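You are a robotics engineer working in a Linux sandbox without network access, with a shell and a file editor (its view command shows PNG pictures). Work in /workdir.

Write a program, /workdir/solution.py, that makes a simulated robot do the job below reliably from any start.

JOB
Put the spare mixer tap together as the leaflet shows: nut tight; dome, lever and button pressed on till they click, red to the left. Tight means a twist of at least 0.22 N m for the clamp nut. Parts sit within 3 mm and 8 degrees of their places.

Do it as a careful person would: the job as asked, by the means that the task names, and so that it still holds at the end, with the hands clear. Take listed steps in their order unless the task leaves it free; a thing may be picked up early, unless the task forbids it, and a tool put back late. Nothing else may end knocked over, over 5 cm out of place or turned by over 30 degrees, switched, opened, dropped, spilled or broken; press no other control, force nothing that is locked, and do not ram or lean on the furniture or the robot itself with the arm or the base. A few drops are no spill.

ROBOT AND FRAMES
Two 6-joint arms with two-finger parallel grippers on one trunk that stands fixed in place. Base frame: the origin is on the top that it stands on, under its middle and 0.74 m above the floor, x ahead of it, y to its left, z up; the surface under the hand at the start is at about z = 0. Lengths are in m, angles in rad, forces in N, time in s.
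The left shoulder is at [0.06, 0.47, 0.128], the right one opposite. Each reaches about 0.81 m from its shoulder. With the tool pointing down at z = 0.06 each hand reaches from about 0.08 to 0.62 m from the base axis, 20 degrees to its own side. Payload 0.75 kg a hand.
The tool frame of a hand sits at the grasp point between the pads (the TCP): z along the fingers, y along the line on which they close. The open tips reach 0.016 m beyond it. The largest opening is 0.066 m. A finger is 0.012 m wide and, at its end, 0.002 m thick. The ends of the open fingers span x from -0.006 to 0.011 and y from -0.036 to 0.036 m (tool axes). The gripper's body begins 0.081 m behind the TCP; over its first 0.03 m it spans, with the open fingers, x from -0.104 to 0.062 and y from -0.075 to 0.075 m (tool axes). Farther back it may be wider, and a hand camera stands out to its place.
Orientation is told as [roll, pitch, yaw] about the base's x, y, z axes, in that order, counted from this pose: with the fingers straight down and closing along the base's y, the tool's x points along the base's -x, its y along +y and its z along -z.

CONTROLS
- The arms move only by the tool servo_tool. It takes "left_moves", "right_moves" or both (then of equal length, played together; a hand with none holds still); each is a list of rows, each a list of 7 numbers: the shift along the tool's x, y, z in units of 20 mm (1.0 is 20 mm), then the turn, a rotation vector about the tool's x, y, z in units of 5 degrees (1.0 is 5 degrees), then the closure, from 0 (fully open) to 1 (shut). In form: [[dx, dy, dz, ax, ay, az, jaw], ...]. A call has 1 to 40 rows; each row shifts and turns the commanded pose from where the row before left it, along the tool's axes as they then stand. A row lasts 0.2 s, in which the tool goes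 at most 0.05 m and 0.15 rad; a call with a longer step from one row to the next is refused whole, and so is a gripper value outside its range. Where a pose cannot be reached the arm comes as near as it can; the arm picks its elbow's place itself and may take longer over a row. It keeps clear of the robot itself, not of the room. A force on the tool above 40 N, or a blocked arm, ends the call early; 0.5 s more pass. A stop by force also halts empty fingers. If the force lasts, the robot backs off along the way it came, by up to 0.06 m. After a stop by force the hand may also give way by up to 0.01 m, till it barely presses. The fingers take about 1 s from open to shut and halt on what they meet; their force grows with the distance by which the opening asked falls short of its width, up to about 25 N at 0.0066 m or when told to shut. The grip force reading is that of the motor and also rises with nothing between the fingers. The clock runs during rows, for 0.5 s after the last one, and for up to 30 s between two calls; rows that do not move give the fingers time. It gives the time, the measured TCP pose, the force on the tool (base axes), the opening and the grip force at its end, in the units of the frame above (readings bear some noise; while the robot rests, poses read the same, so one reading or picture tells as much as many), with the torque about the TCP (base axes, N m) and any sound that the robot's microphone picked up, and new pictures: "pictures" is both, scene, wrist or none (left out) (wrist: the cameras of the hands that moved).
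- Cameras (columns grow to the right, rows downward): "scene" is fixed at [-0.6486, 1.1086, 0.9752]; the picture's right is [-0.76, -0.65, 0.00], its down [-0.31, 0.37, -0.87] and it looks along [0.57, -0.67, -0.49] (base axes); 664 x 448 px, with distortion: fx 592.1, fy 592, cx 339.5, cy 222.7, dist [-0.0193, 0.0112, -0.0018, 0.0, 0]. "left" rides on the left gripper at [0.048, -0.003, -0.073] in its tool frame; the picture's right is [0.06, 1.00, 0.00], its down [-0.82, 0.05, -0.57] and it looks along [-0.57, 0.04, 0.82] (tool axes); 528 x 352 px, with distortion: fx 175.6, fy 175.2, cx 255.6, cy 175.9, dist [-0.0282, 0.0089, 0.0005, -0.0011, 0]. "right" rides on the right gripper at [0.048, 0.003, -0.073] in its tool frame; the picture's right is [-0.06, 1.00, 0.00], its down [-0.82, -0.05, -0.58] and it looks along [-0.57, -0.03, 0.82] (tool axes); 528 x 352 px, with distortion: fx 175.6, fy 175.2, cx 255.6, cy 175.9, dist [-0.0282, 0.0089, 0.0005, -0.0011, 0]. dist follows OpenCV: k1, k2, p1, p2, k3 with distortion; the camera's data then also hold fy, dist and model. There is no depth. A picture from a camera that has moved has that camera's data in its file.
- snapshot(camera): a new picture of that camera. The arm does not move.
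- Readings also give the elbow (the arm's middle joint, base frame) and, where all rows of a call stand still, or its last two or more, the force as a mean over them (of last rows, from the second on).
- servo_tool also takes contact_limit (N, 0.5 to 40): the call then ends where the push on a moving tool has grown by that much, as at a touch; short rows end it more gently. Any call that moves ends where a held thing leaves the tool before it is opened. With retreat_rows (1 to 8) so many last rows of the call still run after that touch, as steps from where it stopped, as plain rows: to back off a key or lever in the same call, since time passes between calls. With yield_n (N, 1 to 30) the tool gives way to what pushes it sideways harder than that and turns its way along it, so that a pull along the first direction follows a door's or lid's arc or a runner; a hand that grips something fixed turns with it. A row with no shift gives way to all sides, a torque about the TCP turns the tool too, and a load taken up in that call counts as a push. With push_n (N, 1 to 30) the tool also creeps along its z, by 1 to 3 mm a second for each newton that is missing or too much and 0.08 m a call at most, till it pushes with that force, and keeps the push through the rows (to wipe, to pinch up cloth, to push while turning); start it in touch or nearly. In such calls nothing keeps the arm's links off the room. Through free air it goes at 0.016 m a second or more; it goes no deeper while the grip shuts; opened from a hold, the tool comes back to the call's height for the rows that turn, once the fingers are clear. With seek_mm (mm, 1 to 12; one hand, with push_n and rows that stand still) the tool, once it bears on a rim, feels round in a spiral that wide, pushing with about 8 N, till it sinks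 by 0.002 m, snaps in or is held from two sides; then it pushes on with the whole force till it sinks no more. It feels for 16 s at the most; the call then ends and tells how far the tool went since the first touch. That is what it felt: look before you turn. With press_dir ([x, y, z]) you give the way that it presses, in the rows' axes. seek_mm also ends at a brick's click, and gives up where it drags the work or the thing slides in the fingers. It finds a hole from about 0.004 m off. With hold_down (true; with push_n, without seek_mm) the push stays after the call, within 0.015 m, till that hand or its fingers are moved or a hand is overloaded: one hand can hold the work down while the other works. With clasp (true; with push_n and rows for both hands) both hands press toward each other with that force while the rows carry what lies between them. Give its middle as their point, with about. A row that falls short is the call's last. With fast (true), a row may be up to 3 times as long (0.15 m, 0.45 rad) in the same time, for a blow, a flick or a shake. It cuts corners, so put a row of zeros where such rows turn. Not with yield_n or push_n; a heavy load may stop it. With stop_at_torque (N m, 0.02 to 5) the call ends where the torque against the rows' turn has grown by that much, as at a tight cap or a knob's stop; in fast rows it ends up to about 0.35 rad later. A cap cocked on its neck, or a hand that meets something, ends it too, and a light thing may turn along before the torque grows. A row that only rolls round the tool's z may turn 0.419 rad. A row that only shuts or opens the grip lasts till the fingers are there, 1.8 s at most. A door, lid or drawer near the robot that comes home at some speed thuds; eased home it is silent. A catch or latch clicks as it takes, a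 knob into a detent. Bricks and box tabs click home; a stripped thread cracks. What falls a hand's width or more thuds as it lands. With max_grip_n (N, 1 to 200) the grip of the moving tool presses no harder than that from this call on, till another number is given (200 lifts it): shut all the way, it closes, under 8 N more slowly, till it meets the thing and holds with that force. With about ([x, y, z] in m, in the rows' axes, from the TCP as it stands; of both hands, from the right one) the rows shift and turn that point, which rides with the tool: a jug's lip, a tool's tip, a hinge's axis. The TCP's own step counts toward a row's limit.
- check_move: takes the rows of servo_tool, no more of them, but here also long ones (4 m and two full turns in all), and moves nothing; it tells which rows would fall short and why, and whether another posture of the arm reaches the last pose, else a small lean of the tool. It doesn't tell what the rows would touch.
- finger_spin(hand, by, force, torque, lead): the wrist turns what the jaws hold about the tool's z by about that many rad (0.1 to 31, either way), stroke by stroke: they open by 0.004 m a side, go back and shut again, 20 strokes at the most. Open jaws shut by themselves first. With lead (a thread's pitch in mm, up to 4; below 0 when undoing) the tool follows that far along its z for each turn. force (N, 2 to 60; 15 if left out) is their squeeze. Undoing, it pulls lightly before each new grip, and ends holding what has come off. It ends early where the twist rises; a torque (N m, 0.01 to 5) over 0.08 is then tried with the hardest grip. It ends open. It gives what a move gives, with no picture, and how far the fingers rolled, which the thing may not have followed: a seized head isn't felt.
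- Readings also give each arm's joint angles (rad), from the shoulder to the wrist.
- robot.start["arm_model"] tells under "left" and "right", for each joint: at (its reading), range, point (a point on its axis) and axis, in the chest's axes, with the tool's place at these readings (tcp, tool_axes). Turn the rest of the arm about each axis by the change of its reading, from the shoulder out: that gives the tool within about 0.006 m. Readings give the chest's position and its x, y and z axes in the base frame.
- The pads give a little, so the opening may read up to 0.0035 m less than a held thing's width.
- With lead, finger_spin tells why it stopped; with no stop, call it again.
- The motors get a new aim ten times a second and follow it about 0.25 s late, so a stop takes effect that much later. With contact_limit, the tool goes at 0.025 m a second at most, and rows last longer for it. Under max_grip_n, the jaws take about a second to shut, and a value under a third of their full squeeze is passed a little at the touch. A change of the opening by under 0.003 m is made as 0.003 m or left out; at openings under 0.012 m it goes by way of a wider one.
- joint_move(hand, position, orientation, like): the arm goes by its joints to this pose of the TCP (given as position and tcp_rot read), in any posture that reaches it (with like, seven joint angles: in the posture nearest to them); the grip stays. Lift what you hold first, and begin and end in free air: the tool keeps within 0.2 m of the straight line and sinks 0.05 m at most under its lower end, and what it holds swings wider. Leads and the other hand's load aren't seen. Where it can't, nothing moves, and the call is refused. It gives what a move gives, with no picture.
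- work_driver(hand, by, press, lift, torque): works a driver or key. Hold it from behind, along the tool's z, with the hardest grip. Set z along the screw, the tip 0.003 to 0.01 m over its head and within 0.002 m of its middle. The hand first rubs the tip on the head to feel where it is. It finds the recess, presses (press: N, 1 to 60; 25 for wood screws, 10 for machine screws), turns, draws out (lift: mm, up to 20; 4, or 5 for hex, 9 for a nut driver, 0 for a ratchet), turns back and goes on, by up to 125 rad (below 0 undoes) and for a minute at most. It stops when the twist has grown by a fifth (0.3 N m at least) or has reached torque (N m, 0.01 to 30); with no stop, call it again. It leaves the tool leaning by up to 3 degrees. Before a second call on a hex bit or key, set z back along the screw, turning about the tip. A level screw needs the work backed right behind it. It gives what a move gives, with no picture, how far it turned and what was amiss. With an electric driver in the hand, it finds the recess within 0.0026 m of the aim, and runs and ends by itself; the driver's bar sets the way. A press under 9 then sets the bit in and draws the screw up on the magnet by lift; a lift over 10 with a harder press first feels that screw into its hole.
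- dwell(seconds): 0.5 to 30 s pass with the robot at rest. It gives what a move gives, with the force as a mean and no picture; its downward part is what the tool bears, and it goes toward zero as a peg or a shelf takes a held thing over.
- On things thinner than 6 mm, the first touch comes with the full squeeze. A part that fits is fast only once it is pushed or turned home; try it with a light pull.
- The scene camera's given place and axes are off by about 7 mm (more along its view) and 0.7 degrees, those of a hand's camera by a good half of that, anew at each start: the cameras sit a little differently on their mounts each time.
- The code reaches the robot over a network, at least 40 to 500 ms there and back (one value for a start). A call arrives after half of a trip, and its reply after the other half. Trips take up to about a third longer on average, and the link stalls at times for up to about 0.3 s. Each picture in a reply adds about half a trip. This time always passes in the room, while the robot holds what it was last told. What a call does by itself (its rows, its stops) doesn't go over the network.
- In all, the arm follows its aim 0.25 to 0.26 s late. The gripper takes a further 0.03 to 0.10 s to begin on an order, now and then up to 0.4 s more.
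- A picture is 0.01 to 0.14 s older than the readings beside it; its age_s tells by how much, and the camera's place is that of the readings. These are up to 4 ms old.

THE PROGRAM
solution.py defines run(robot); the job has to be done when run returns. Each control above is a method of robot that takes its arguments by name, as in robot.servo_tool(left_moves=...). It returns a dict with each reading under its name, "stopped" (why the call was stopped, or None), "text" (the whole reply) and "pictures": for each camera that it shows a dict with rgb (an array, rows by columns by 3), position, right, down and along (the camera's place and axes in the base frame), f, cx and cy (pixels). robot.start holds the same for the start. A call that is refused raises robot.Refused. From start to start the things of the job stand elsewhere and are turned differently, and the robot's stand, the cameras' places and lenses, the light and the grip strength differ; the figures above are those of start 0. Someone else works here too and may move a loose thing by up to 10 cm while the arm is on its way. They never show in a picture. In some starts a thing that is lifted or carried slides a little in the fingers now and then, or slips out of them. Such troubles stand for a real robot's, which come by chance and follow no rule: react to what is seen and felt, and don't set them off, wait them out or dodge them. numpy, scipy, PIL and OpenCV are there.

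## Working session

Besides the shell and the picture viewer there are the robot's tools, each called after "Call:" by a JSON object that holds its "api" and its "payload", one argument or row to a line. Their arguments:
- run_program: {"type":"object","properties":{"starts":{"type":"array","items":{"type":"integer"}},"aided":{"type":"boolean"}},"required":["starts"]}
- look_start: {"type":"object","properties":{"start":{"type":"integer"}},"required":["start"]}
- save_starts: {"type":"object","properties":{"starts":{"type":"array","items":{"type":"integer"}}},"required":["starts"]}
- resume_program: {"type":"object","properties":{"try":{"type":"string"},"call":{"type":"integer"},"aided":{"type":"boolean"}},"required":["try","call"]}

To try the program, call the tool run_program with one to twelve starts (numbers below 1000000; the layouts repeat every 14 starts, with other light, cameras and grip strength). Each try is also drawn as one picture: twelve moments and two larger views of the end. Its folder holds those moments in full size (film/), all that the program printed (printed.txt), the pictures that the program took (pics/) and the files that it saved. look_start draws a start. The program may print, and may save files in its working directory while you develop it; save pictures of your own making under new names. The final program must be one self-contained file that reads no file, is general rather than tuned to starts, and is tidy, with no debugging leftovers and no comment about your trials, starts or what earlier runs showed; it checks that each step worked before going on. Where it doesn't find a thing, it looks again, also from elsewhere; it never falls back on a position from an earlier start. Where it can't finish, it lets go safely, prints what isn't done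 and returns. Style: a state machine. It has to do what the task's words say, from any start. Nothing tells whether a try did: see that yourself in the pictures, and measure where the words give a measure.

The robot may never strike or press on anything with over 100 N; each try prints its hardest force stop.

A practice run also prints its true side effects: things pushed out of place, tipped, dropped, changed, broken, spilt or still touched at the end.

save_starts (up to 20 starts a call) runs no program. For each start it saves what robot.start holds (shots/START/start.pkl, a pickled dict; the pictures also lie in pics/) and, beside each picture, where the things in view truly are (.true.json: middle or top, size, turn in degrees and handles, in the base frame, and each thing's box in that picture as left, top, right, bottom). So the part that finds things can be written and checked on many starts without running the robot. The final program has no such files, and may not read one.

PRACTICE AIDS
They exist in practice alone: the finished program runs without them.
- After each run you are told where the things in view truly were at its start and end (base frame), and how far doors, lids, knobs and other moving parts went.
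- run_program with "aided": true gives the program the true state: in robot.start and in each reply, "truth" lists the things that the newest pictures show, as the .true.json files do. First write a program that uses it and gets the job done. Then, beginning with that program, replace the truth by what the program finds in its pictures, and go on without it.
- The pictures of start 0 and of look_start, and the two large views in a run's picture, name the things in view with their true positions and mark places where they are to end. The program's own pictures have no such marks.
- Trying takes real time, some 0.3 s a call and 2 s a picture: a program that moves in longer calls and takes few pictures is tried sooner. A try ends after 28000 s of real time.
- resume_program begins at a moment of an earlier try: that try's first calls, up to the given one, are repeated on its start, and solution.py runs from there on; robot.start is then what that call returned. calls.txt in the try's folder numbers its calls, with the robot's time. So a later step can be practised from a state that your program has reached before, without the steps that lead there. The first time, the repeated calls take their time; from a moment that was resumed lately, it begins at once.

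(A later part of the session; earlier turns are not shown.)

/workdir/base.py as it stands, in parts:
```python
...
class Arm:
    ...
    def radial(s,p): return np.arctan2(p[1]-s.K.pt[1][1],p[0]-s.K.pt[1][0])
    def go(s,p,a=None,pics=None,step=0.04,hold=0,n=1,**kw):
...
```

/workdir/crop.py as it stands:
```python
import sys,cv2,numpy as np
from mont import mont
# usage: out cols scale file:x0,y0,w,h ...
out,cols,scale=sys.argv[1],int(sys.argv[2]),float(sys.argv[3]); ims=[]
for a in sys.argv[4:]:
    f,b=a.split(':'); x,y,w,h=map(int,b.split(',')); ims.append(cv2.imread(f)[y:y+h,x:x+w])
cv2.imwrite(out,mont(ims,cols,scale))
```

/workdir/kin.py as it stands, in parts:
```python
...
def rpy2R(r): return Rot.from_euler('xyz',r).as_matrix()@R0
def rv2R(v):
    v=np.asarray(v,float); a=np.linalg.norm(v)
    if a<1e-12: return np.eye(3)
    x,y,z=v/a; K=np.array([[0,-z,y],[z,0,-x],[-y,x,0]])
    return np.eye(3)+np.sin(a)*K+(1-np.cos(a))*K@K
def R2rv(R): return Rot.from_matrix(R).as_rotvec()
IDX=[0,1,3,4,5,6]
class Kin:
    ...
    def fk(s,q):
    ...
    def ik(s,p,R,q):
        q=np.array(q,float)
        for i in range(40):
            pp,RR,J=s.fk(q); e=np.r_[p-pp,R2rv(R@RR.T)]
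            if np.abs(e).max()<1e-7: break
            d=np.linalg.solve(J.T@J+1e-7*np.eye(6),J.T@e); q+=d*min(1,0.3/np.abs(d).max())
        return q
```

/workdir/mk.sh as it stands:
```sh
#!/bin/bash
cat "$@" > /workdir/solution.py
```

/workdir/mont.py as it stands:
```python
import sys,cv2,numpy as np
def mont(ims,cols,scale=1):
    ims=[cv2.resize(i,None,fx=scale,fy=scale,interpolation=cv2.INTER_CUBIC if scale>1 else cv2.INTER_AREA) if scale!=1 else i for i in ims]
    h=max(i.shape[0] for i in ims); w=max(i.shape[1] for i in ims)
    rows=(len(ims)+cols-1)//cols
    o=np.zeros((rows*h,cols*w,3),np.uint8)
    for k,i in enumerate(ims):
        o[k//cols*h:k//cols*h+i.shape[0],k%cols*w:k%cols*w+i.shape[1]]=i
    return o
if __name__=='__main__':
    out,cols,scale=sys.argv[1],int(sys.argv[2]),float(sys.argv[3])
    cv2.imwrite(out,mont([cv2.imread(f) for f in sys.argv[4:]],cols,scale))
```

View /workdir/v/a.png

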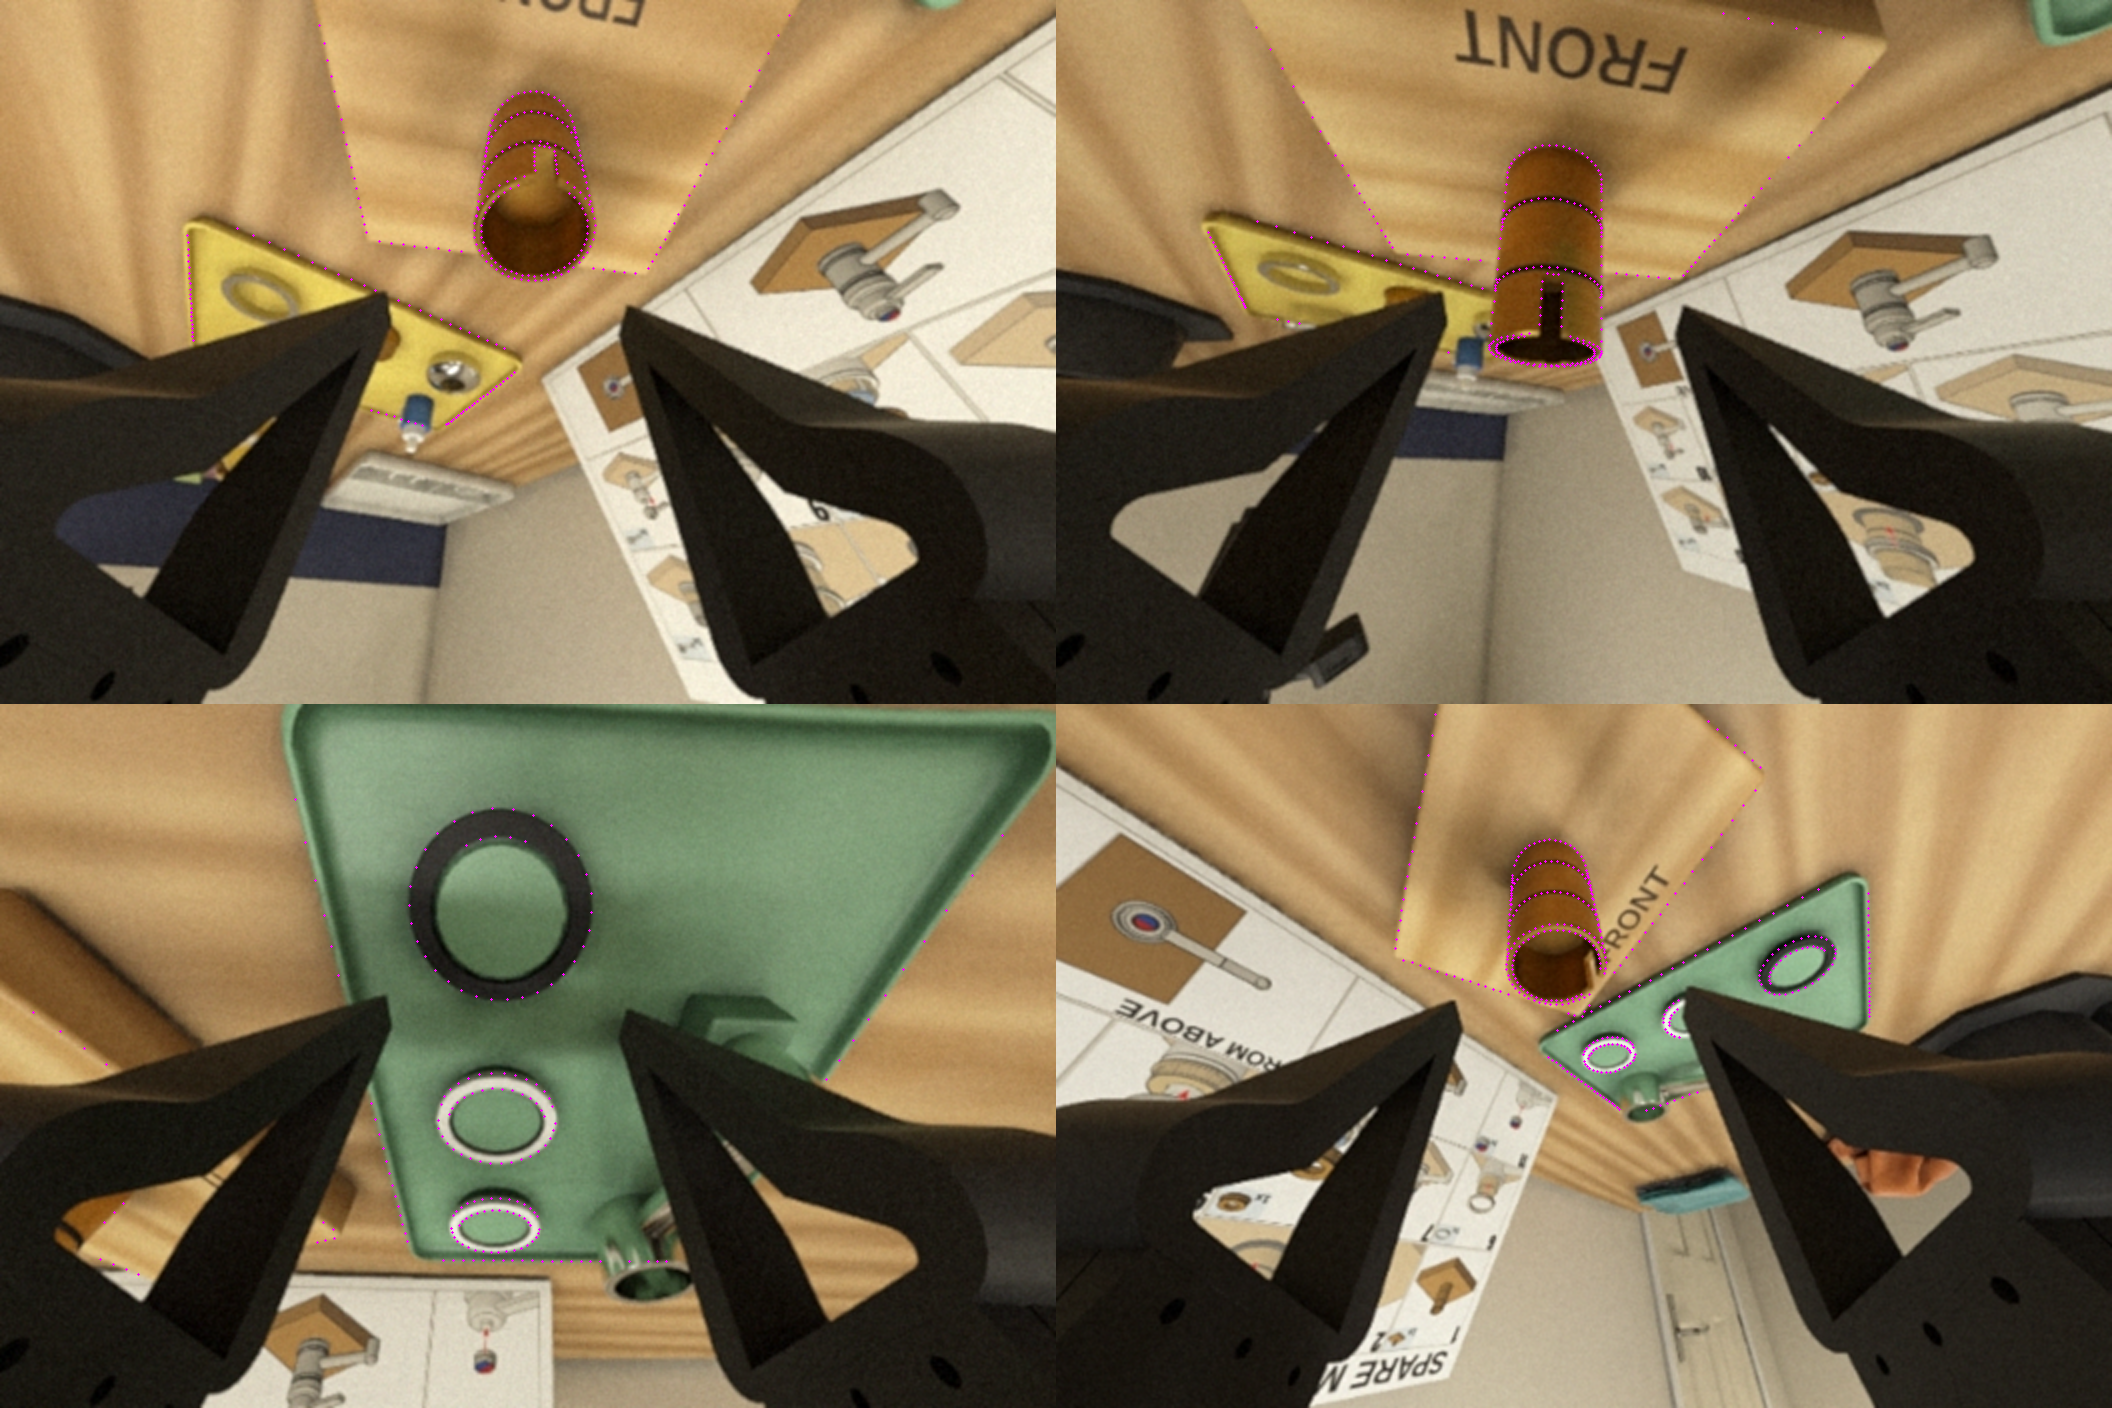

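```bash
cd /workdir; cat > em.py <<'E'
import sys,pickle
from kin import *
from scipy.optimize import least_squares
np.set_printoptions(precision=2,suppress=True,linewidth=200)
run=sys.argv[1]
out,S,P0=pickle.load(open(run+'/ba.pkl','rb')); st=pickle.load(open(run+'/log.pkl','rb'))[0][2]
for side in ('left','right'):
    K=Kin(st,side); D=[]
    for i,sd,C,R,C0,R0_,cov,q,p,rot in out:
        if sd!=side: continue
        if side=='right' and i in (181,185,188,191,194,200): continue
        if side=='left' and i in (86,89,98): continue
        q=np.array(q)[IDX]; tp,tR,J=K.fk(q); P,A=K.P,K.A
        Jc=np.vstack([np.cross(A,C0-P).T,A.T])
        # lever arms for gravity
        pts=[(P[1]+P[2])/2,(P[2]+P[4])/2,P[4]+(tp-P[4])*.45]; ms=[.8,.9,.9]; first=[1,2,5]
        tau=np.array([sum(m*9.8*np.cross(x-P[j],[0,0,-1])@A[j] for m,x,f in zip(ms,pts,first) if j<=f) for j in range(6)])
        M=np.zeros((6,6)); M[:3,:3]=tR; M[3:,3:]=tR
        B=np.zeros((6,6)); B[:3,:3]=np.eye(3); B[3:,3:]=np.eye(3); B[:3,3:]=np.cross(np.eye(3),C0-P[0]).T
        y=np.r_[C-C0,R2rv(R@R0_.T)]; W=np.linalg.cholesky(np.linalg.inv(cov*.3+np.diag([.0003**2]*3+[.001**2]*3))).T
        D.append((i,y,W,Jc,M,Jc*tau,B,Jc*q,tau))
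    for name,f,sig in (('off+mount',lambda d:np.c_[d[3],d[4]],[.04]*6+[.004]*3+[.007]*3),('+sag',lambda d:np.c_[d[3],d[4],d[5]],[.04]*6+[.004]*3+[.007]*3+[.02]*6),('+sag+gain',lambda d:np.c_[d[3],d[4],d[5],d[7]],[.04]*6+[.004]*3+[.007]*3+[.02]*6+[.02]*6),('+sag+base',lambda d:np.c_[d[3],d[4],d[5],d[6]],[.04]*6+[.004]*3+[.007]*3+[.02]*6+[.005]*3+[.01]*3)):
        A=np.vstack([d[2]@f(d) for d in D]+[np.diag(1/np.array(sig))]); b=np.r_[np.concatenate([d[2]@d[1] for d in D]),np.zeros(len(sig))]
        x=np.linalg.lstsq(A,b,rcond=None)[0]; print(side,name,'chi2',((A@x-b)**2).sum().round(),6*len(D),x*1e3)
        if name=='+sag':
            for d in D[:1]+D[14:]: e=d[1]-f(d)@x; print('   ',d[0],e[:3]*1e3,np.degrees(e[3:]),d[8])
E
python3 em.py runs/004_start0
python3 crop.py v/a.png 3 2.5 shots/{0,1,2,3,4,5}/pics/000_left.png:130,120,260,110 shots/{0,1,2,3,4,5}/pics/000_right.png:130,120,260,110
```

```text
left off+mount chi2 1035.0 156 [-10.44   8.78  -9.46  -0.36  29.38 -14.44   0.79   3.03   0.03   9.82   2.67  -1.57]
left +sag chi2 541.0 156 [-10.1   37.83 -39.35  -0.55  28.87 -13.32   0.87   3.26  -0.76   9.89   3.81  -0.45   0.    -3.39   7.18  -8.16  -7.19  -0.01]
    0 [-0.32  0.66  0.55] [ 0.02 -0.05 -0.22] [ 0.    7.2   3.94  0.   -0.01 -0.  ]
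    55 [ 0.35 -0.01  0.44] [0.12 0.09 0.02] [ 0.    8.63  4.2  -0.01  0.24  0.  ]
    59 [0.11 0.56 0.07] [0.03 0.01 0.01] [0.   8.6  4.21 0.01 0.25 0.  ]
    64 [1.39 0.93 0.01] [ 0.05  0.01 -0.07] [ 0.    8.6   4.16 -0.23  0.18  0.  ]
    67 [ 0.49 -1.44 -0.14] [0.15 0.2  0.07] [ 0.    8.62  4.15  0.23  0.18 -0.  ]
    70 [-0.5   1.22  0.3 ] [-0.25  0.1   0.02] [0.   6.67 4.08 0.01 0.51 0.  ]
    73 [ 0.83  1.03 -1.04] [-0.16  0.17  0.02] [ 0.    7.93  4.   -0.45  0.06  0.  ]
    76 [ 1.2   0.22 -1.02] [-0.17  0.02 -0.15] [ 0.    7.94  3.99  0.45  0.05 -0.  ]
    79 [-1.31  0.26  0.59] [-0.4   0.27 -0.17] [0.   6.26 4.   0.   0.63 0.  ]
    83 [ 0.64 -0.59 -0.58] [ 0.44 -0.02 -0.11] [0.   5.57 3.37 0.   0.02 0.  ]
    92 [ 0.41 -1.09 -0.6 ] [-0.03 -0.1   0.04] [ 0.    6.33  3.73 -0.21  0.07  0.  ]
    95 [ 0.4  -3.38 -1.15] [-0.08 -0.08 -0.07] [ 0.    4.7   3.41 -0.37 -0.08  0.  ]
    101 [ 0.86 -0.56 -1.15] [-0.1  -0.15 -0.29] [ 0.    5.56  3.93 -0.01 -0.02 -0.  ]
left +sag+gain chi2 393.0 156 [ -1.49  80.31 -45.76  -0.54  13.55 -12.55   0.82   3.3   -2.12  10.02   1.99  -0.09  -0.   -11.05   8.23  27.58   9.37  -0.04  -8.58  49.04   1.32  20.     9.27  -0.81]
left +sag+base chi2 245.0 156 [  1.45  -0.97  -2.46  -2.01  29.39  -1.91   2.49   2.    -0.98   3.83   4.53   0.7   -0.    -1.02   2.44 -10.48  -8.08   0.05   8.76  -1.01  -3.33  -1.     3.47  -0.09]
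right off+mount chi2 801.0 144 [-20.41   5.26  -2.93  49.91  19.57  13.58   2.54  -1.42  -6.07  -3.56  -4.97  -0.06]
right +sag chi2 761.0 144 [-20.66   8.84 -13.1   49.97  20.68  13.64   2.69  -1.33  -6.35  -3.63  -3.58  -0.4   -0.    -0.42   2.52  -0.62 -13.13  -0.09]
    0 [ 0.36 -1.26 -0.9 ] [0.12 0.23 0.04] [ 0.    6.87  3.95  0.   -0.01 -0.  ]
    157 [-0.17  0.1  -0.11] [ 0.04 -0.01  0.01] [ 0.    7.95  4.25 -0.01  0.28  0.  ]
    161 [-0.25 -0.08 -0.69] [ 0.1  -0.03 -0.01] [ 0.    7.93  4.22 -0.01  0.27  0.  ]
    166 [0.88 0.25 0.7 ] [-0.2   0.12  0.03] [ 0.    8.45  4.15  0.23  0.18 -0.  ]
    169 [-0.01 -0.24 -0.23] [0.3  0.11 0.32] [ 0.    8.47  4.15 -0.23  0.18  0.  ]
    172 [-0.43  0.81 -0.02] [ 0.    0.28 -0.24] [0.   6.5  4.07 0.   0.51 0.  ]
    175 [1.13 0.34 0.4 ] [ 0.04  0.02 -0.12] [ 0.    7.78  3.97  0.45  0.04 -0.  ]
    178 [ 0.45 -0.5  -0.7 ] [0.77 0.04 0.33] [ 0.    7.81  3.98 -0.45  0.05  0.  ]
    197 [ 1.94 -0.85  3.63] [-0.76 -0.06 -0.05] [ 0.    5.68  3.49 -0.39 -0.11  0.  ]
    203 [-0.31 -4.45  2.28] [-0.49  0.43  0.02] [ 0.    3.41  3.01 -0.34 -0.18  0.  ]
    206 [ 0.2  -1.3   0.96] [-0.41 -0.07  0.24] [ 0.    5.16  3.92 -0.   -0.01 -0.  ]
right +sag+gain chi2 653.0 144 [-26.64 -19.11 -12.39  50.6   24.06  12.85   2.99  -1.2   -5.    -3.51  -5.58  -0.07  -0.     4.69   0.83 -60.51 -10.15  -0.06   5.54 -31.09   1.72 -41.08   1.87  -1.78]
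right +sag+base chi2 363.0 144 [-22.03   9.44   0.67  50.69  27.53   9.13   2.77  -0.96  -5.42  -2.83  -4.03   0.63   0.    -0.99  -7.03 -20.97 -14.47  -0.08  -4.68  -4.96   2.47 -19.37  14.61  -1.38]
```

View /workdir/v/a.png

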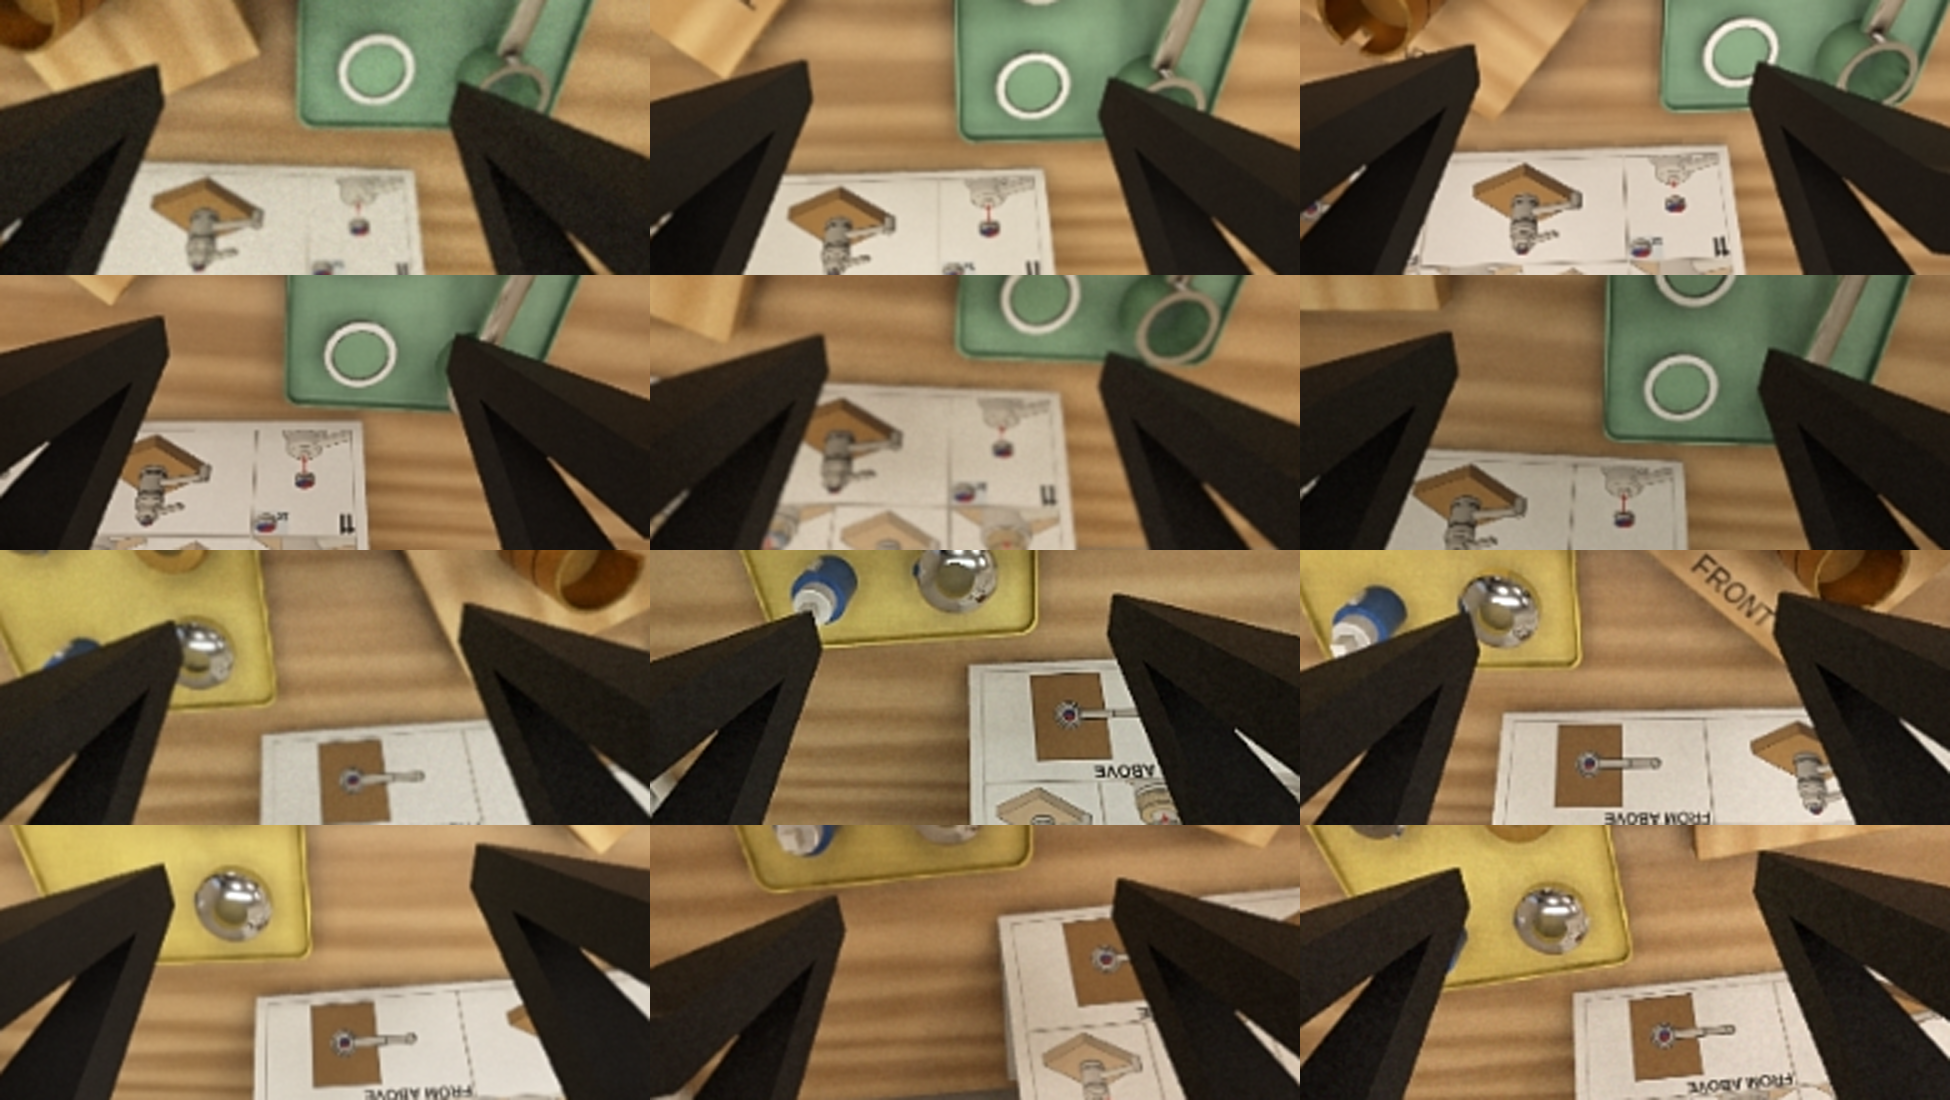

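```bash
cd /workdir; cat > e3.py <<'E'
def run2(robot):
    L=Arm(robot,'left'); Rr=Arm(robot,'right')
    for A in (L,Rr):
        A.go([0.3,0.42*(1 if A is L else -1),0.13],[0,0,0])
        for j in (0,.3,.6,.85,0):
            A.jaw=j; A.go(A.cp,hold=6,pics='wrist')
    c=np.array([0.30,0.03,0.2]); yaw=L.radial(c); u=np.array([np.cos(yaw),np.sin(yaw),0]); v=np.array([-u[1],u[0],0]); z=np.array([0,0,1.])
    L.go([0.3,0.3,0.2]); L.go(c+z*.03,[yaw,.35]); L.go(c); p=c.copy()
    for d,n in ((-z*.002,8),(z*.002,20),(-z*.002,20),(v*.0007,10),(-v*.0007,12),(u*.001,14),(-u*.001,14)):
        for i in range(n): p=p+d; L.go(p)
    L.go(p,hold=5); L.go(p,hold=20)
E
./mk.sh base.py e3.py
```

```text
(no output)
```

Call:
{"api": "run_program", "payload": {
  "starts": [1]
}}

```text
start 1: the program ran to its end; ended at 131 s after 115 calls; force stops 0; side effects: none; picture: runs/005_start1/film.png
truly, at the start (base frame, m): tap body middle [0.29, -0.002, 0.054], turned 135.0 degrees; base seal middle [0.249, 0.197, 0.014], turned -91.0 degrees; chrome plinth middle [0.252, -0.218, 0.009], turned -89.0 degrees; bearing ring middle [0.337, 0.196, 0.015], turned -91.0 degrees; swivel spout middle [0.371, 0.283, 0.033], turned -91.0 degrees; bearing ring middle [0.425, 0.194, 0.015], turned -91.0 degrees; tap cartridge middle [0.428, -0.303, 0.036], turned -89.0 degrees; clamp nut middle [0.34, -0.216, 0.012], turned -89.0 degrees; chrome dome middle [0.428, -0.214, 0.015], turned -89.0 degrees; tap lever middle [0.294, -0.305, 0.018], turned -89.0 degrees; index button middle [0.26, 0.381, 0.006], turned 152.0 degrees; yellow tray middle [0.341, -0.26, 0.006], turned -89.0 degrees; green tray middle [0.337, 0.24, 0.013], turned -91.0 degrees; tap leaflet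 middle [0.604, -0.001, 0.133], turned -90.0 degrees; yellow tea towel middle [0.288, -0.587, 0.028], its own corners [[0.285, -0.63, 0.001], [0.256, -0.708, 0.001], [0.338, -0.592, 0.001], [0.334, -0.452, 0.001]], 19% lying open
truly, at the end (base frame, m): tap body middle [0.29, -0.002, 0.054], turned 135.0 degrees; base seal middle [0.249, 0.197, 0.014], turned -91.0 degrees; chrome plinth middle [0.252, -0.218, 0.009], turned -89.0 degrees; bearing ring middle [0.337, 0.196, 0.015], turned -91.0 degrees; swivel spout middle [0.371, 0.283, 0.033], turned -91.0 degrees; bearing ring middle [0.425, 0.194, 0.015], turned -91.0 degrees; tap cartridge middle [0.428, -0.303, 0.036], turned -89.0 degrees; clamp nut middle [0.34, -0.216, 0.012], turned -89.0 degrees; chrome dome middle [0.428, -0.214, 0.015], turned -89.0 degrees; tap lever middle [0.294, -0.305, 0.018], turned -89.0 degrees; index button middle [0.26, 0.381, 0.006], turned 152.0 degrees; yellow tea towel middle [0.288, -0.587, 0.028], its own corners [[0.285, -0.63, 0.001], [0.256, -0.708, 0.001], [0.338, -0.592, 0.001], [0.334, -0.452, 0.001]], 19% lying open; yellow tray middle [0.341, -0.26, 0.006], turned -89.0 degrees; green tray middle [0.337, 0.24, 0.013], turned -91.0 degrees; tap leaflet middle [0.604, -0.001, 0.133], turned -90.0 degrees; glass brush middle [0.35, -0.785, 0.099], turned -90.0 degrees
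```

```bash
cd /workdir; python3 - <<'E'
import pickle,numpy as np,glob
from kin import *
np.set_printoptions(precision=1,suppress=True,linewidth=200)
L=pickle.load(open(sorted(glob.glob('runs/*'))[-1]+'/log.pkl','rb'))
st=L[0][2]; side='left';K=Kin(st,side); q0=None
for i,(n,k,r,note) in enumerate(L):
    if not note or note[0]!=side or i<15: continue
    q=np.array(r[side+'_joint angles'])[IDX]
    qm=K.ik(np.array(r[side+'_position']),rpy2R(r[side+'_tcp_rot']),q); qc=K.ik(note[1],note[2],q)
    if q0 is None: q0=qm; p0=note[1]
    yaw=np.arctan2(.03-.47,.24); M=rv2R([0,0,yaw]).T
    if i%2: print(i,'cmd',M@(note[1]-p0)*1e3,'p',M@(r['left_position']-p0)*1e3,'q',(qm-q0)*1e3,'q-qc',(qm-qc)*1e3,'F',M@r['left_force'])
E
```

```text
15 cmd [0. 0. 0.] p [-0.4  1.4  8.6] q [0. 0. 0. 0. 0. 0.] q-qc [ -1.6 -12.5  -7.2  -3.1   4.7  -1.8] F [ 1.8 -0.6  6.4]
17 cmd [ 0.  0. -4.] p [-0.2  1.3  3.3] q [  0.    1.6  15.4  -0.  -17.    0.1] q-qc [ -1.6 -11.8  -3.9  -3.1   0.7  -1.7] F [ 2.1 -0.2  6.1]
19 cmd [ 0.  0. -8.] p [-0.2  0.2 -0.5] q [  2.6   3.5  24.9  -1.1 -26.4   3. ] q-qc [  1.  -10.9  -6.3  -4.2   4.2   1.2] F [3.  0.4 5.8]
21 cmd [  0.   0. -12.] p [-0.6  0.4 -5. ] q [  2.2   3.3  40.2  -0.9 -41.5   2.5] q-qc [  0.6 -12.2  -2.7  -4.    2.    0.7] F [3.4 0.6 5.3]
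23 cmd [  0.   0. -16.] p [-1.1  0.3 -9.4] q [  2.7   4.   53.5  -1.5 -53.5   1.4] q-qc [  1.1 -13.   -0.8  -4.6   2.8  -0.4] F [4.  0.1 5.5]
25 cmd [  0.   0. -12.] p [ -2.   -0.2 -10.2] q [  3.7   5.4  52.4  -1.8 -46.8   2.5] q-qc [  2.1 -10.1   9.5  -4.9  -3.4   0.7] F [-12.5   0.4  -4.4]
27 cmd [ 0.  0. -8.] p [-2.6  0.2 -8.5] q [  2.9   4.7  47.1  -1.5 -37.8   1.6] q-qc [ 1.3 -9.7 15.9 -4.6 -7.2 -0.2] F [-14.4  -0.1  -6.9]
29 cmd [ 0.  0. -4.] p [-1.9 -0.2 -4.1] q [  3.8   6.   30.6  -1.8 -22.5   2.5] q-qc [ 2.2 -7.4 11.3 -4.9 -4.8  0.7] F [-14.    0.2  -7.3]
31 cmd [0. 0. 0.] p [-1.6 -0.   0.2] q [ 3.4  6.8 14.8 -1.7 -6.6  2. ] q-qc [ 1.8 -5.7  7.6 -4.8 -1.9  0.1] F [-15.    0.8  -6.7]
33 cmd [0. 0. 4.] p [-1.8 -0.2  3.5] q [ 3.7  6.2  4.4 -1.7  5.4  2.2] q-qc [ 2.1 -5.7  9.6 -4.8 -2.9  0.4] F [-14.1   0.6  -6.5]
35 cmd [0. 0. 8.] p [-1.9 -0.4  6.5] q [ 4.3  7.3 -7.8 -1.9 19.6  2.8] q-qc [ 2.7 -4.1 10.  -5.  -1.9  1. ] F [-12.2   0.8  -7.8]
37 cmd [ 0.  0. 12.] p [-1.4 -0.1 11.3] q [  3.6   6.7 -22.3  -1.7  31.6   2. ] q-qc [ 2.  -4.5  8.5 -4.8 -3.1  0.2] F [-13.5   0.2  -7.4]
39 cmd [ 0.  0. 16.] p [-1.1 -0.1 16.3] q [  3.5   6.4 -38.2  -1.6  45.7   1.8] q-qc [ 2.  -4.6  5.8 -4.7 -2.3  0. ] F [-14.4   0.6  -8. ]
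41 cmd [ 0.  0. 20.] p [-1.4 -0.1 18.8] q [  3.6   7.9 -49.5  -1.6  59.6   1.9] q-qc [ 2.  -3.2  8.  -4.7 -1.8  0.1] F [-13.6   0.6  -7.8]
43 cmd [ 0.  0. 24.] p [-1.6 -0.  23.6] q [  3.4   7.5 -65.   -1.5  75.5   1.5] q-qc [ 1.8 -3.9  6.2 -4.6  0.6 -0.3] F [-13.7   0.4  -7.6]
45 cmd [ 0.  0. 20.] p [-0.5 -0.2 24.1] q [  3.8   7.7 -65.5  -1.7  69.8   2. ] q-qc [ 2.2 -3.5 -8.  -4.8  8.4  0.2] F [ 0.5 -0.2  2.1]
47 cmd [ 0.  0. 16.] p [ 0.4 -0.2 21.4] q [  3.7   8.3 -56.8  -1.7  57.4   2. ] q-qc [  2.2  -2.7 -12.8  -4.8   9.4   0.2] F [5.7 0.6 6. ]
49 cmd [ 0.  0. 12.] p [ 0.4 -0.3 16.7] q [  4.1   8.4 -41.1  -1.8  41.8   2.4] q-qc [  2.5  -2.8 -10.3  -4.9   7.1   0.6] F [6.2 0.4 6.3]
51 cmd [0. 0. 8.] p [ 0.  -0.1 12.4] q [  3.6   7.2 -25.1  -1.7  26.9   2. ] q-qc [ 2.  -4.2 -7.2 -4.8  5.4  0.2] F [6.3 0.7 6. ]
53 cmd [0. 0. 4.] p [ 0.2 -0.   8.9] q [  3.3   8.1 -14.8  -1.6  15.7   1.8] q-qc [ 1.7 -3.8 -9.5 -4.7  7.3 -0. ] F [6.7 0.6 6.1]
55 cmd [0. 0. 0.] p [-0.2 -0.2  3.3] q [ 4.1  9.8  0.5 -2.7  2.7  4.9] q-qc [ 2.5 -2.7 -6.7 -5.8  7.4  3.1] F [6.6 0.4 5.1]
57 cmd [ 0.  0. -4.] p [ 0.4 -0.5  0.9] q [  4.5  10.    9.2  -2.5 -10.2   4.3] q-qc [  3.   -3.4 -10.1  -5.6   7.5   2.5] F [5.9 0.3 6.8]
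59 cmd [ 0.  0. -8.] p [-0.3 -0.2 -4. ] q [  3.8   9.7  25.6  -2.2 -24.2   3.7] q-qc [ 2.3 -4.7 -5.6 -5.3  6.4  1.8] F [6.3 0.3 5.5]
61 cmd [  0.   0. -12.] p [-0.2 -0.2 -7.3] q [  4.    9.6  37.3  -2.3 -37.8   3.9] q-qc [ 2.4 -6.  -5.6 -5.4  5.7  2. ] F [ 4.9 -0.3  5.5]
63 cmd [  0.   0. -16.] p [ 0.7 -0.  -8.5] q [  3.7   9.9  42.   -2.6 -47.8   4.7] q-qc [  2.1  -7.  -12.4  -5.7   8.4   2.9] F [3.5 0.  5.6]
65 cmd [ -0.    1.4 -16. ] p [  0.5   0.7 -10.5] q [  1.8  10.4  47.6  -1.1 -53.1   0.4] q-qc [ 3.4 -6.5 -6.7 -5.4  3.2  2.2] F [ 4.7 -0.8  5.1]
67 cmd [ -0.    2.8 -16. ] p [  0.2   2.  -11. ] q [ -0.3  10.8  48.4  -2.5 -52.1  -0.9] q-qc [ 4.6 -6.2 -5.9 -8.1  4.1  4.4] F [ 2.  -0.7  3.9]
69 cmd [ -0.    4.2 -16. ] p [ -0.4   3.  -12.4] q [ -2.7  11.7  50.8  -1.7 -51.5  -3.5] q-qc [ 5.5 -5.3 -3.4 -8.4  4.7  5.4] F [ 2.7 -0.9  4.9]
71 cmd [ -0.    5.6 -16. ] p [ -0.6   4.5 -12.8] q [ -6.1  11.1  53.   -0.3 -53.1  -7.3] q-qc [ 5.3 -5.9 -1.2 -8.4  3.   5.2] F [ 4.1 -0.4  4.9]
73 cmd [ -0.   7. -16.] p [ -0.5   6.1 -13.3] q [ -9.9  11.7  53.8   1.1 -54.5 -11.5] q-qc [ 4.7 -5.4 -0.2 -8.1  1.6  4.6] F [ 2.  -1.3  3.1]
75 cmd [ -0.    5.6 -16. ] p [ -0.6   6.2 -13.6] q [-10.2  12.9  52.6   1.2 -52.5 -11.9] q-qc [ 1.1 -4.1 -1.6 -6.8  3.6  0.6] F [-3.4  0.4 -0.3]
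77 cmd [ -0.    4.2 -16. ] p [ -0.6   6.  -13.8] q [-10.5  12.3  54.3   3.2 -54.7 -12. ] q-qc [-2.3 -4.7  0.1 -3.6  1.5 -3.1] F [-0.5  0.8  3.1]
79 cmd [ -0.    2.8 -16. ] p [ -0.6   3.7 -14. ] q [ -5.2  12.4  54.9   1.1 -55.3  -6.2] q-qc [-0.3 -4.6  0.7 -4.4  0.9 -0.8] F [7.  1.1 6.6]
81 cmd [ -0.    1.4 -16. ] p [ -0.5   2.3 -14.2] q [ -2.3  12.8  54.9   1.2 -55.7  -3.5] q-qc [-0.7 -4.1  0.6 -3.2  0.5 -1.7] F [-1.9  0.2  0.8]
83 cmd [  0.   0. -16.] p [ -0.7   1.5 -14.6] q [ -0.5  12.3  57.1   0.4 -57.3  -1.4] q-qc [-2.  -4.7  2.8 -2.6 -1.1 -3.2] F [-2.5 -0.1  0.9]
85 cmd [  0.   -1.4 -16. ] p [ -0.6  -0.1 -14.4] q [  3.3  12.3  56.4  -1.  -56.6   2.7] q-qc [-1.5 -4.6  2.1 -2.9 -0.4 -2.7] F [-1.8  1.   1.2]
87 cmd [  2.   -1.4 -16. ] p [ -0.6  -0.7 -14.8] q [  4.6  12.5  57.4  -1.5 -57.9   4.2] q-qc [ -0.2 -11.3  13.1  -3.4  -4.8  -1.2] F [-15.3   1.3  -3.8]
89 cmd [  4.   -1.4 -16. ] p [  1.5  -0.8 -14.4] q [  4.6  19.   46.8  -0.8 -54.8   4.8] q-qc [ -0.2 -11.8  12.8  -2.6  -5.   -0.6] F [-16.3   0.6  -5.8]
91 cmd [  6.   -1.4 -16. ] p [  3.   -1.1 -14.2] q [  5.2  23.1  40.7  -1.  -54.8   5.5] q-qc [  0.4 -14.7  16.9  -2.9  -8.2   0.1] F [-17.2   0.3  -5.8]
93 cmd [  8.   -1.4 -16. ] p [  5.  -1. -13.] q [  5.2  29.6  27.2  -1.3 -47.8   3.7] q-qc [  0.4 -15.2  13.7  -3.2  -4.5  -1.6] F [-17.5  -0.2  -5.8]
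95 cmd [ 10.   -1.4 -16. ] p [  6.9  -1.3 -13.5] q [  5.7  36.5  18.8  -1.5 -46.3   4.3] q-qc [  1.  -15.4  15.8  -3.4  -6.3  -1. ] F [-17.5   0.2  -6.5]
97 cmd [ 12.   -1.4 -16. ] p [  8.6  -1.2 -13.3] q [  5.9  43.6   7.3  -2.7 -39.8   4.9] q-qc [  1.2 -15.5  14.8  -4.6  -3.3  -0.4] F [-16.6   0.1  -5.7]
99 cmd [ 14.   -1.4 -16. ] p [ 11.   -1.1 -12.8] q [  5.8  50.7  -4.5  -2.6 -37.2   4.7] q-qc [  1.1 -15.4  13.7  -4.5  -4.2  -0.5] F [-17.    0.7  -6. ]
101 cmd [ 12.   -1.4 -16. ] p [ 11.2  -1.1 -12.7] q [  5.8  51.5  -6.   -2.6 -36.5   4.7] q-qc [ 1.1 -7.6  1.6 -4.5 -0.  -0.5] F [-3.7  0.2 -0.5]
103 cmd [ 10.   -1.4 -16. ] p [ 10.8  -1.5 -14.1] q [  6.6  53.   -4.4  -2.9 -35.5   5.6] q-qc [ 1.8  1.1 -7.5 -4.8  4.4  0.3] F [7.2 1.  6.1]
105 cmd [  8.   -1.4 -16. ] p [  8.6  -1.1 -17.7] q [  6.1  51.5   7.9  -3.9 -38.4   5.6] q-qc [ 1.4  6.7 -5.5 -5.8  4.9  0.3] F [12.  -0.4  5.3]
107 cmd [  6.   -1.4 -16. ] p [  6.5  -1.3 -21.8] q [  6.1  51.1  20.3  -2.8 -41.4   5.2] q-qc [ 1.4 13.3 -3.5 -4.6  5.3 -0.2] F [15.3 -0.1  5.6]
109 cmd [  4.   -1.4 -16. ] p [  6.1  -1.2 -23.2] q [  5.9  50.9  25.1  -2.7 -45.    4.9] q-qc [ 1.1 20.1 -9.  -4.6  4.9 -0.4] F [16.2  0.4  4.5]
111 cmd [  2.   -1.4 -16. ] p [  4.1  -1.3 -26.7] q [  6.7  49.7  37.1  -4.1 -48.8   6.3] q-qc [ 1.9 25.8 -7.1 -6.   4.3  1. ] F [18.5  0.4  4.5]
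113 cmd [  0.   -1.4 -16. ] p [  1.6  -1.2 -28.2] q [  6.6  43.1  51.5  -4.  -54.5   6.2] q-qc [ 1.7 26.1 -2.8 -5.9  1.7  0.8] F [19.5 -0.8  2.8]
115 cmd [  0.   -1.4 -16. ] p [  0.8  -1.5 -27.4] q [  7.1  38.7  55.7  -4.3 -56.4   6.8] q-qc [ 2.3 21.7  1.4 -6.1 -0.1  1.4] F [13.7 -0.3  1. ]
```

```bash
cd /workdir; ls runs/005_start1/pics | grep png | tr '\n' ' '; P=runs/005_start1/pics; f=($P/*_left.png); python3 crop.py v/a.png 2 3.5 ${f[1]}:120,130,280,150 ${f[2]}:120,130,280,150 ${f[3]}:120,130,280,150 ${f[4]}:120,130,280,150;  python3 - <<'E'
import cv2,numpy as np,pickle
im=cv2.imread('/workdir/v/a.png'); cv2.imwrite('/workdir/v/a.png',(255*(im/255.)**0.6).astype(np.uint8))
L=pickle.load(open('/workdir/runs/005_start1/log.pkl','rb'))
for n,k,r,_ in L[:13]: print(r['left_grip_width'],r['right_grip_width'],r['left_gripper_force'],end=' | ')
E
```

```text
000_left.png 000_right.png 000_scene.png 002_left.png 003_left.png 005_left.png 006_left.png 007_left.png 010_right.png 011_right.png 013_right.png 014_right.png 015_right.png 0.0659 0.0659 0.0 | 0.0659 0.0659 0.2 | 0.0659 0.0659 0.1 | 0.0461 0.0659 0.0 | 0.0259 0.0659 0.0 | 0.0101 0.0659 0.0 | 0.0655 0.0659 0.0 | 0.0655 0.0659 0.1 | 0.0655 0.0659 0.0 | 0.0655 0.0461 0.0 | 0.0655 0.0259 0.1 | 0.0655 0.0101 0.1 | 0.0655 0.0659 0.1 | 
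```

View /workdir/v/a.png

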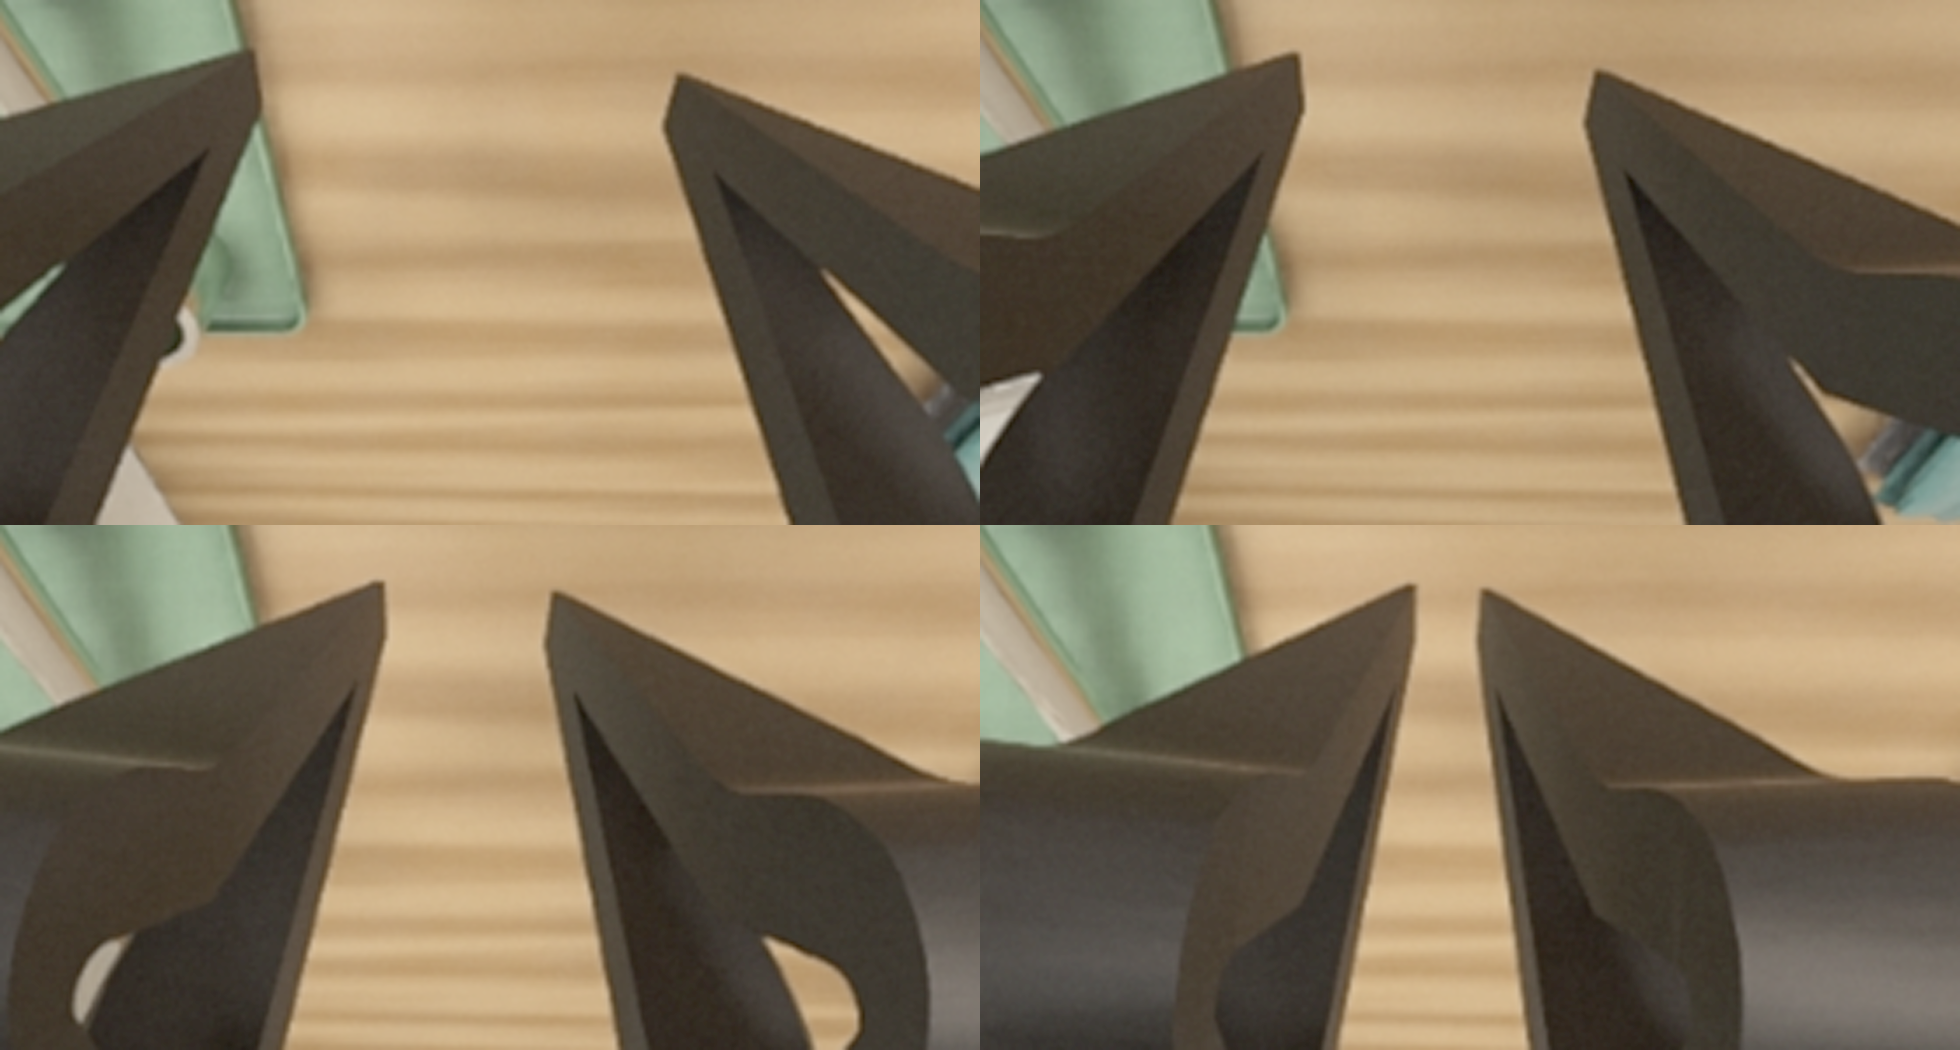

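Call:
{"api": "save_starts", "payload": {
  "starts": [14,15,16,17,18,19,20,21,22,23,24,25,26,27,28,29,30,31,32,33]
}}

```text
shots/14: start.pkl, pics/000_scene.true.json, pics/000_right.true.json, pics/000_left.true.json
shots/15: start.pkl, pics/000_scene.true.json, pics/000_right.true.json, pics/000_left.true.json
shots/16: start.pkl, pics/000_scene.true.json, pics/000_right.true.json, pics/000_left.true.json
shots/17: start.pkl, pics/000_scene.true.json, pics/000_right.true.json, pics/000_left.true.json
shots/18: start.pkl, pics/000_scene.true.json, pics/000_right.true.json, pics/000_left.true.json
shots/19: start.pkl, pics/000_scene.true.json, pics/000_right.true.json, pics/000_left.true.json
shots/20: start.pkl, pics/000_scene.true.json, pics/000_right.true.json, pics/000_left.true.json
shots/21: start.pkl, pics/000_scene.true.json, pics/000_right.true.json, pics/000_left.true.json
shots/22: start.pkl, pics/000_scene.true.json, pics/000_right.true.json, pics/000_left.true.json
shots/23: start.pkl, pics/000_scene.true.json, pics/000_right.true.json, pics/000_left.true.json
shots/24: start.pkl, pics/000_scene.true.json, pics/000_right.true.json, pics/000_left.true.json
shots/25: start.pkl, pics/000_scene.true.json, pics/000_right.true.json, pics/000_left.true.json
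shots/26: start.pkl, pics/000_scene.true.json, pics/000_right.true.json, pics/000_left.true.json
shots/27: start.pkl, pics/000_scene.true.json, pics/000_right.true.json, pics/000_left.true.json
shots/28: start.pkl, pics/000_scene.true.json, pics/000_right.true.json, pics/000_left.true.json
shots/29: start.pkl, pics/000_scene.true.json, pics/000_right.true.json, pics/000_left.true.json
shots/30: start.pkl, pics/000_scene.true.json, pics/000_right.true.json, pics/000_left.true.json
shots/31: start.pkl, pics/000_scene.true.json, pics/000_right.true.json, pics/000_left.true.json
shots/32: start.pkl, pics/000_scene.true.json, pics/000_right.true.json, pics/000_left.true.json
shots/33: start.pkl, pics/000_scene.true.json, pics/000_right.true.json, pics/000_left.true.json
```

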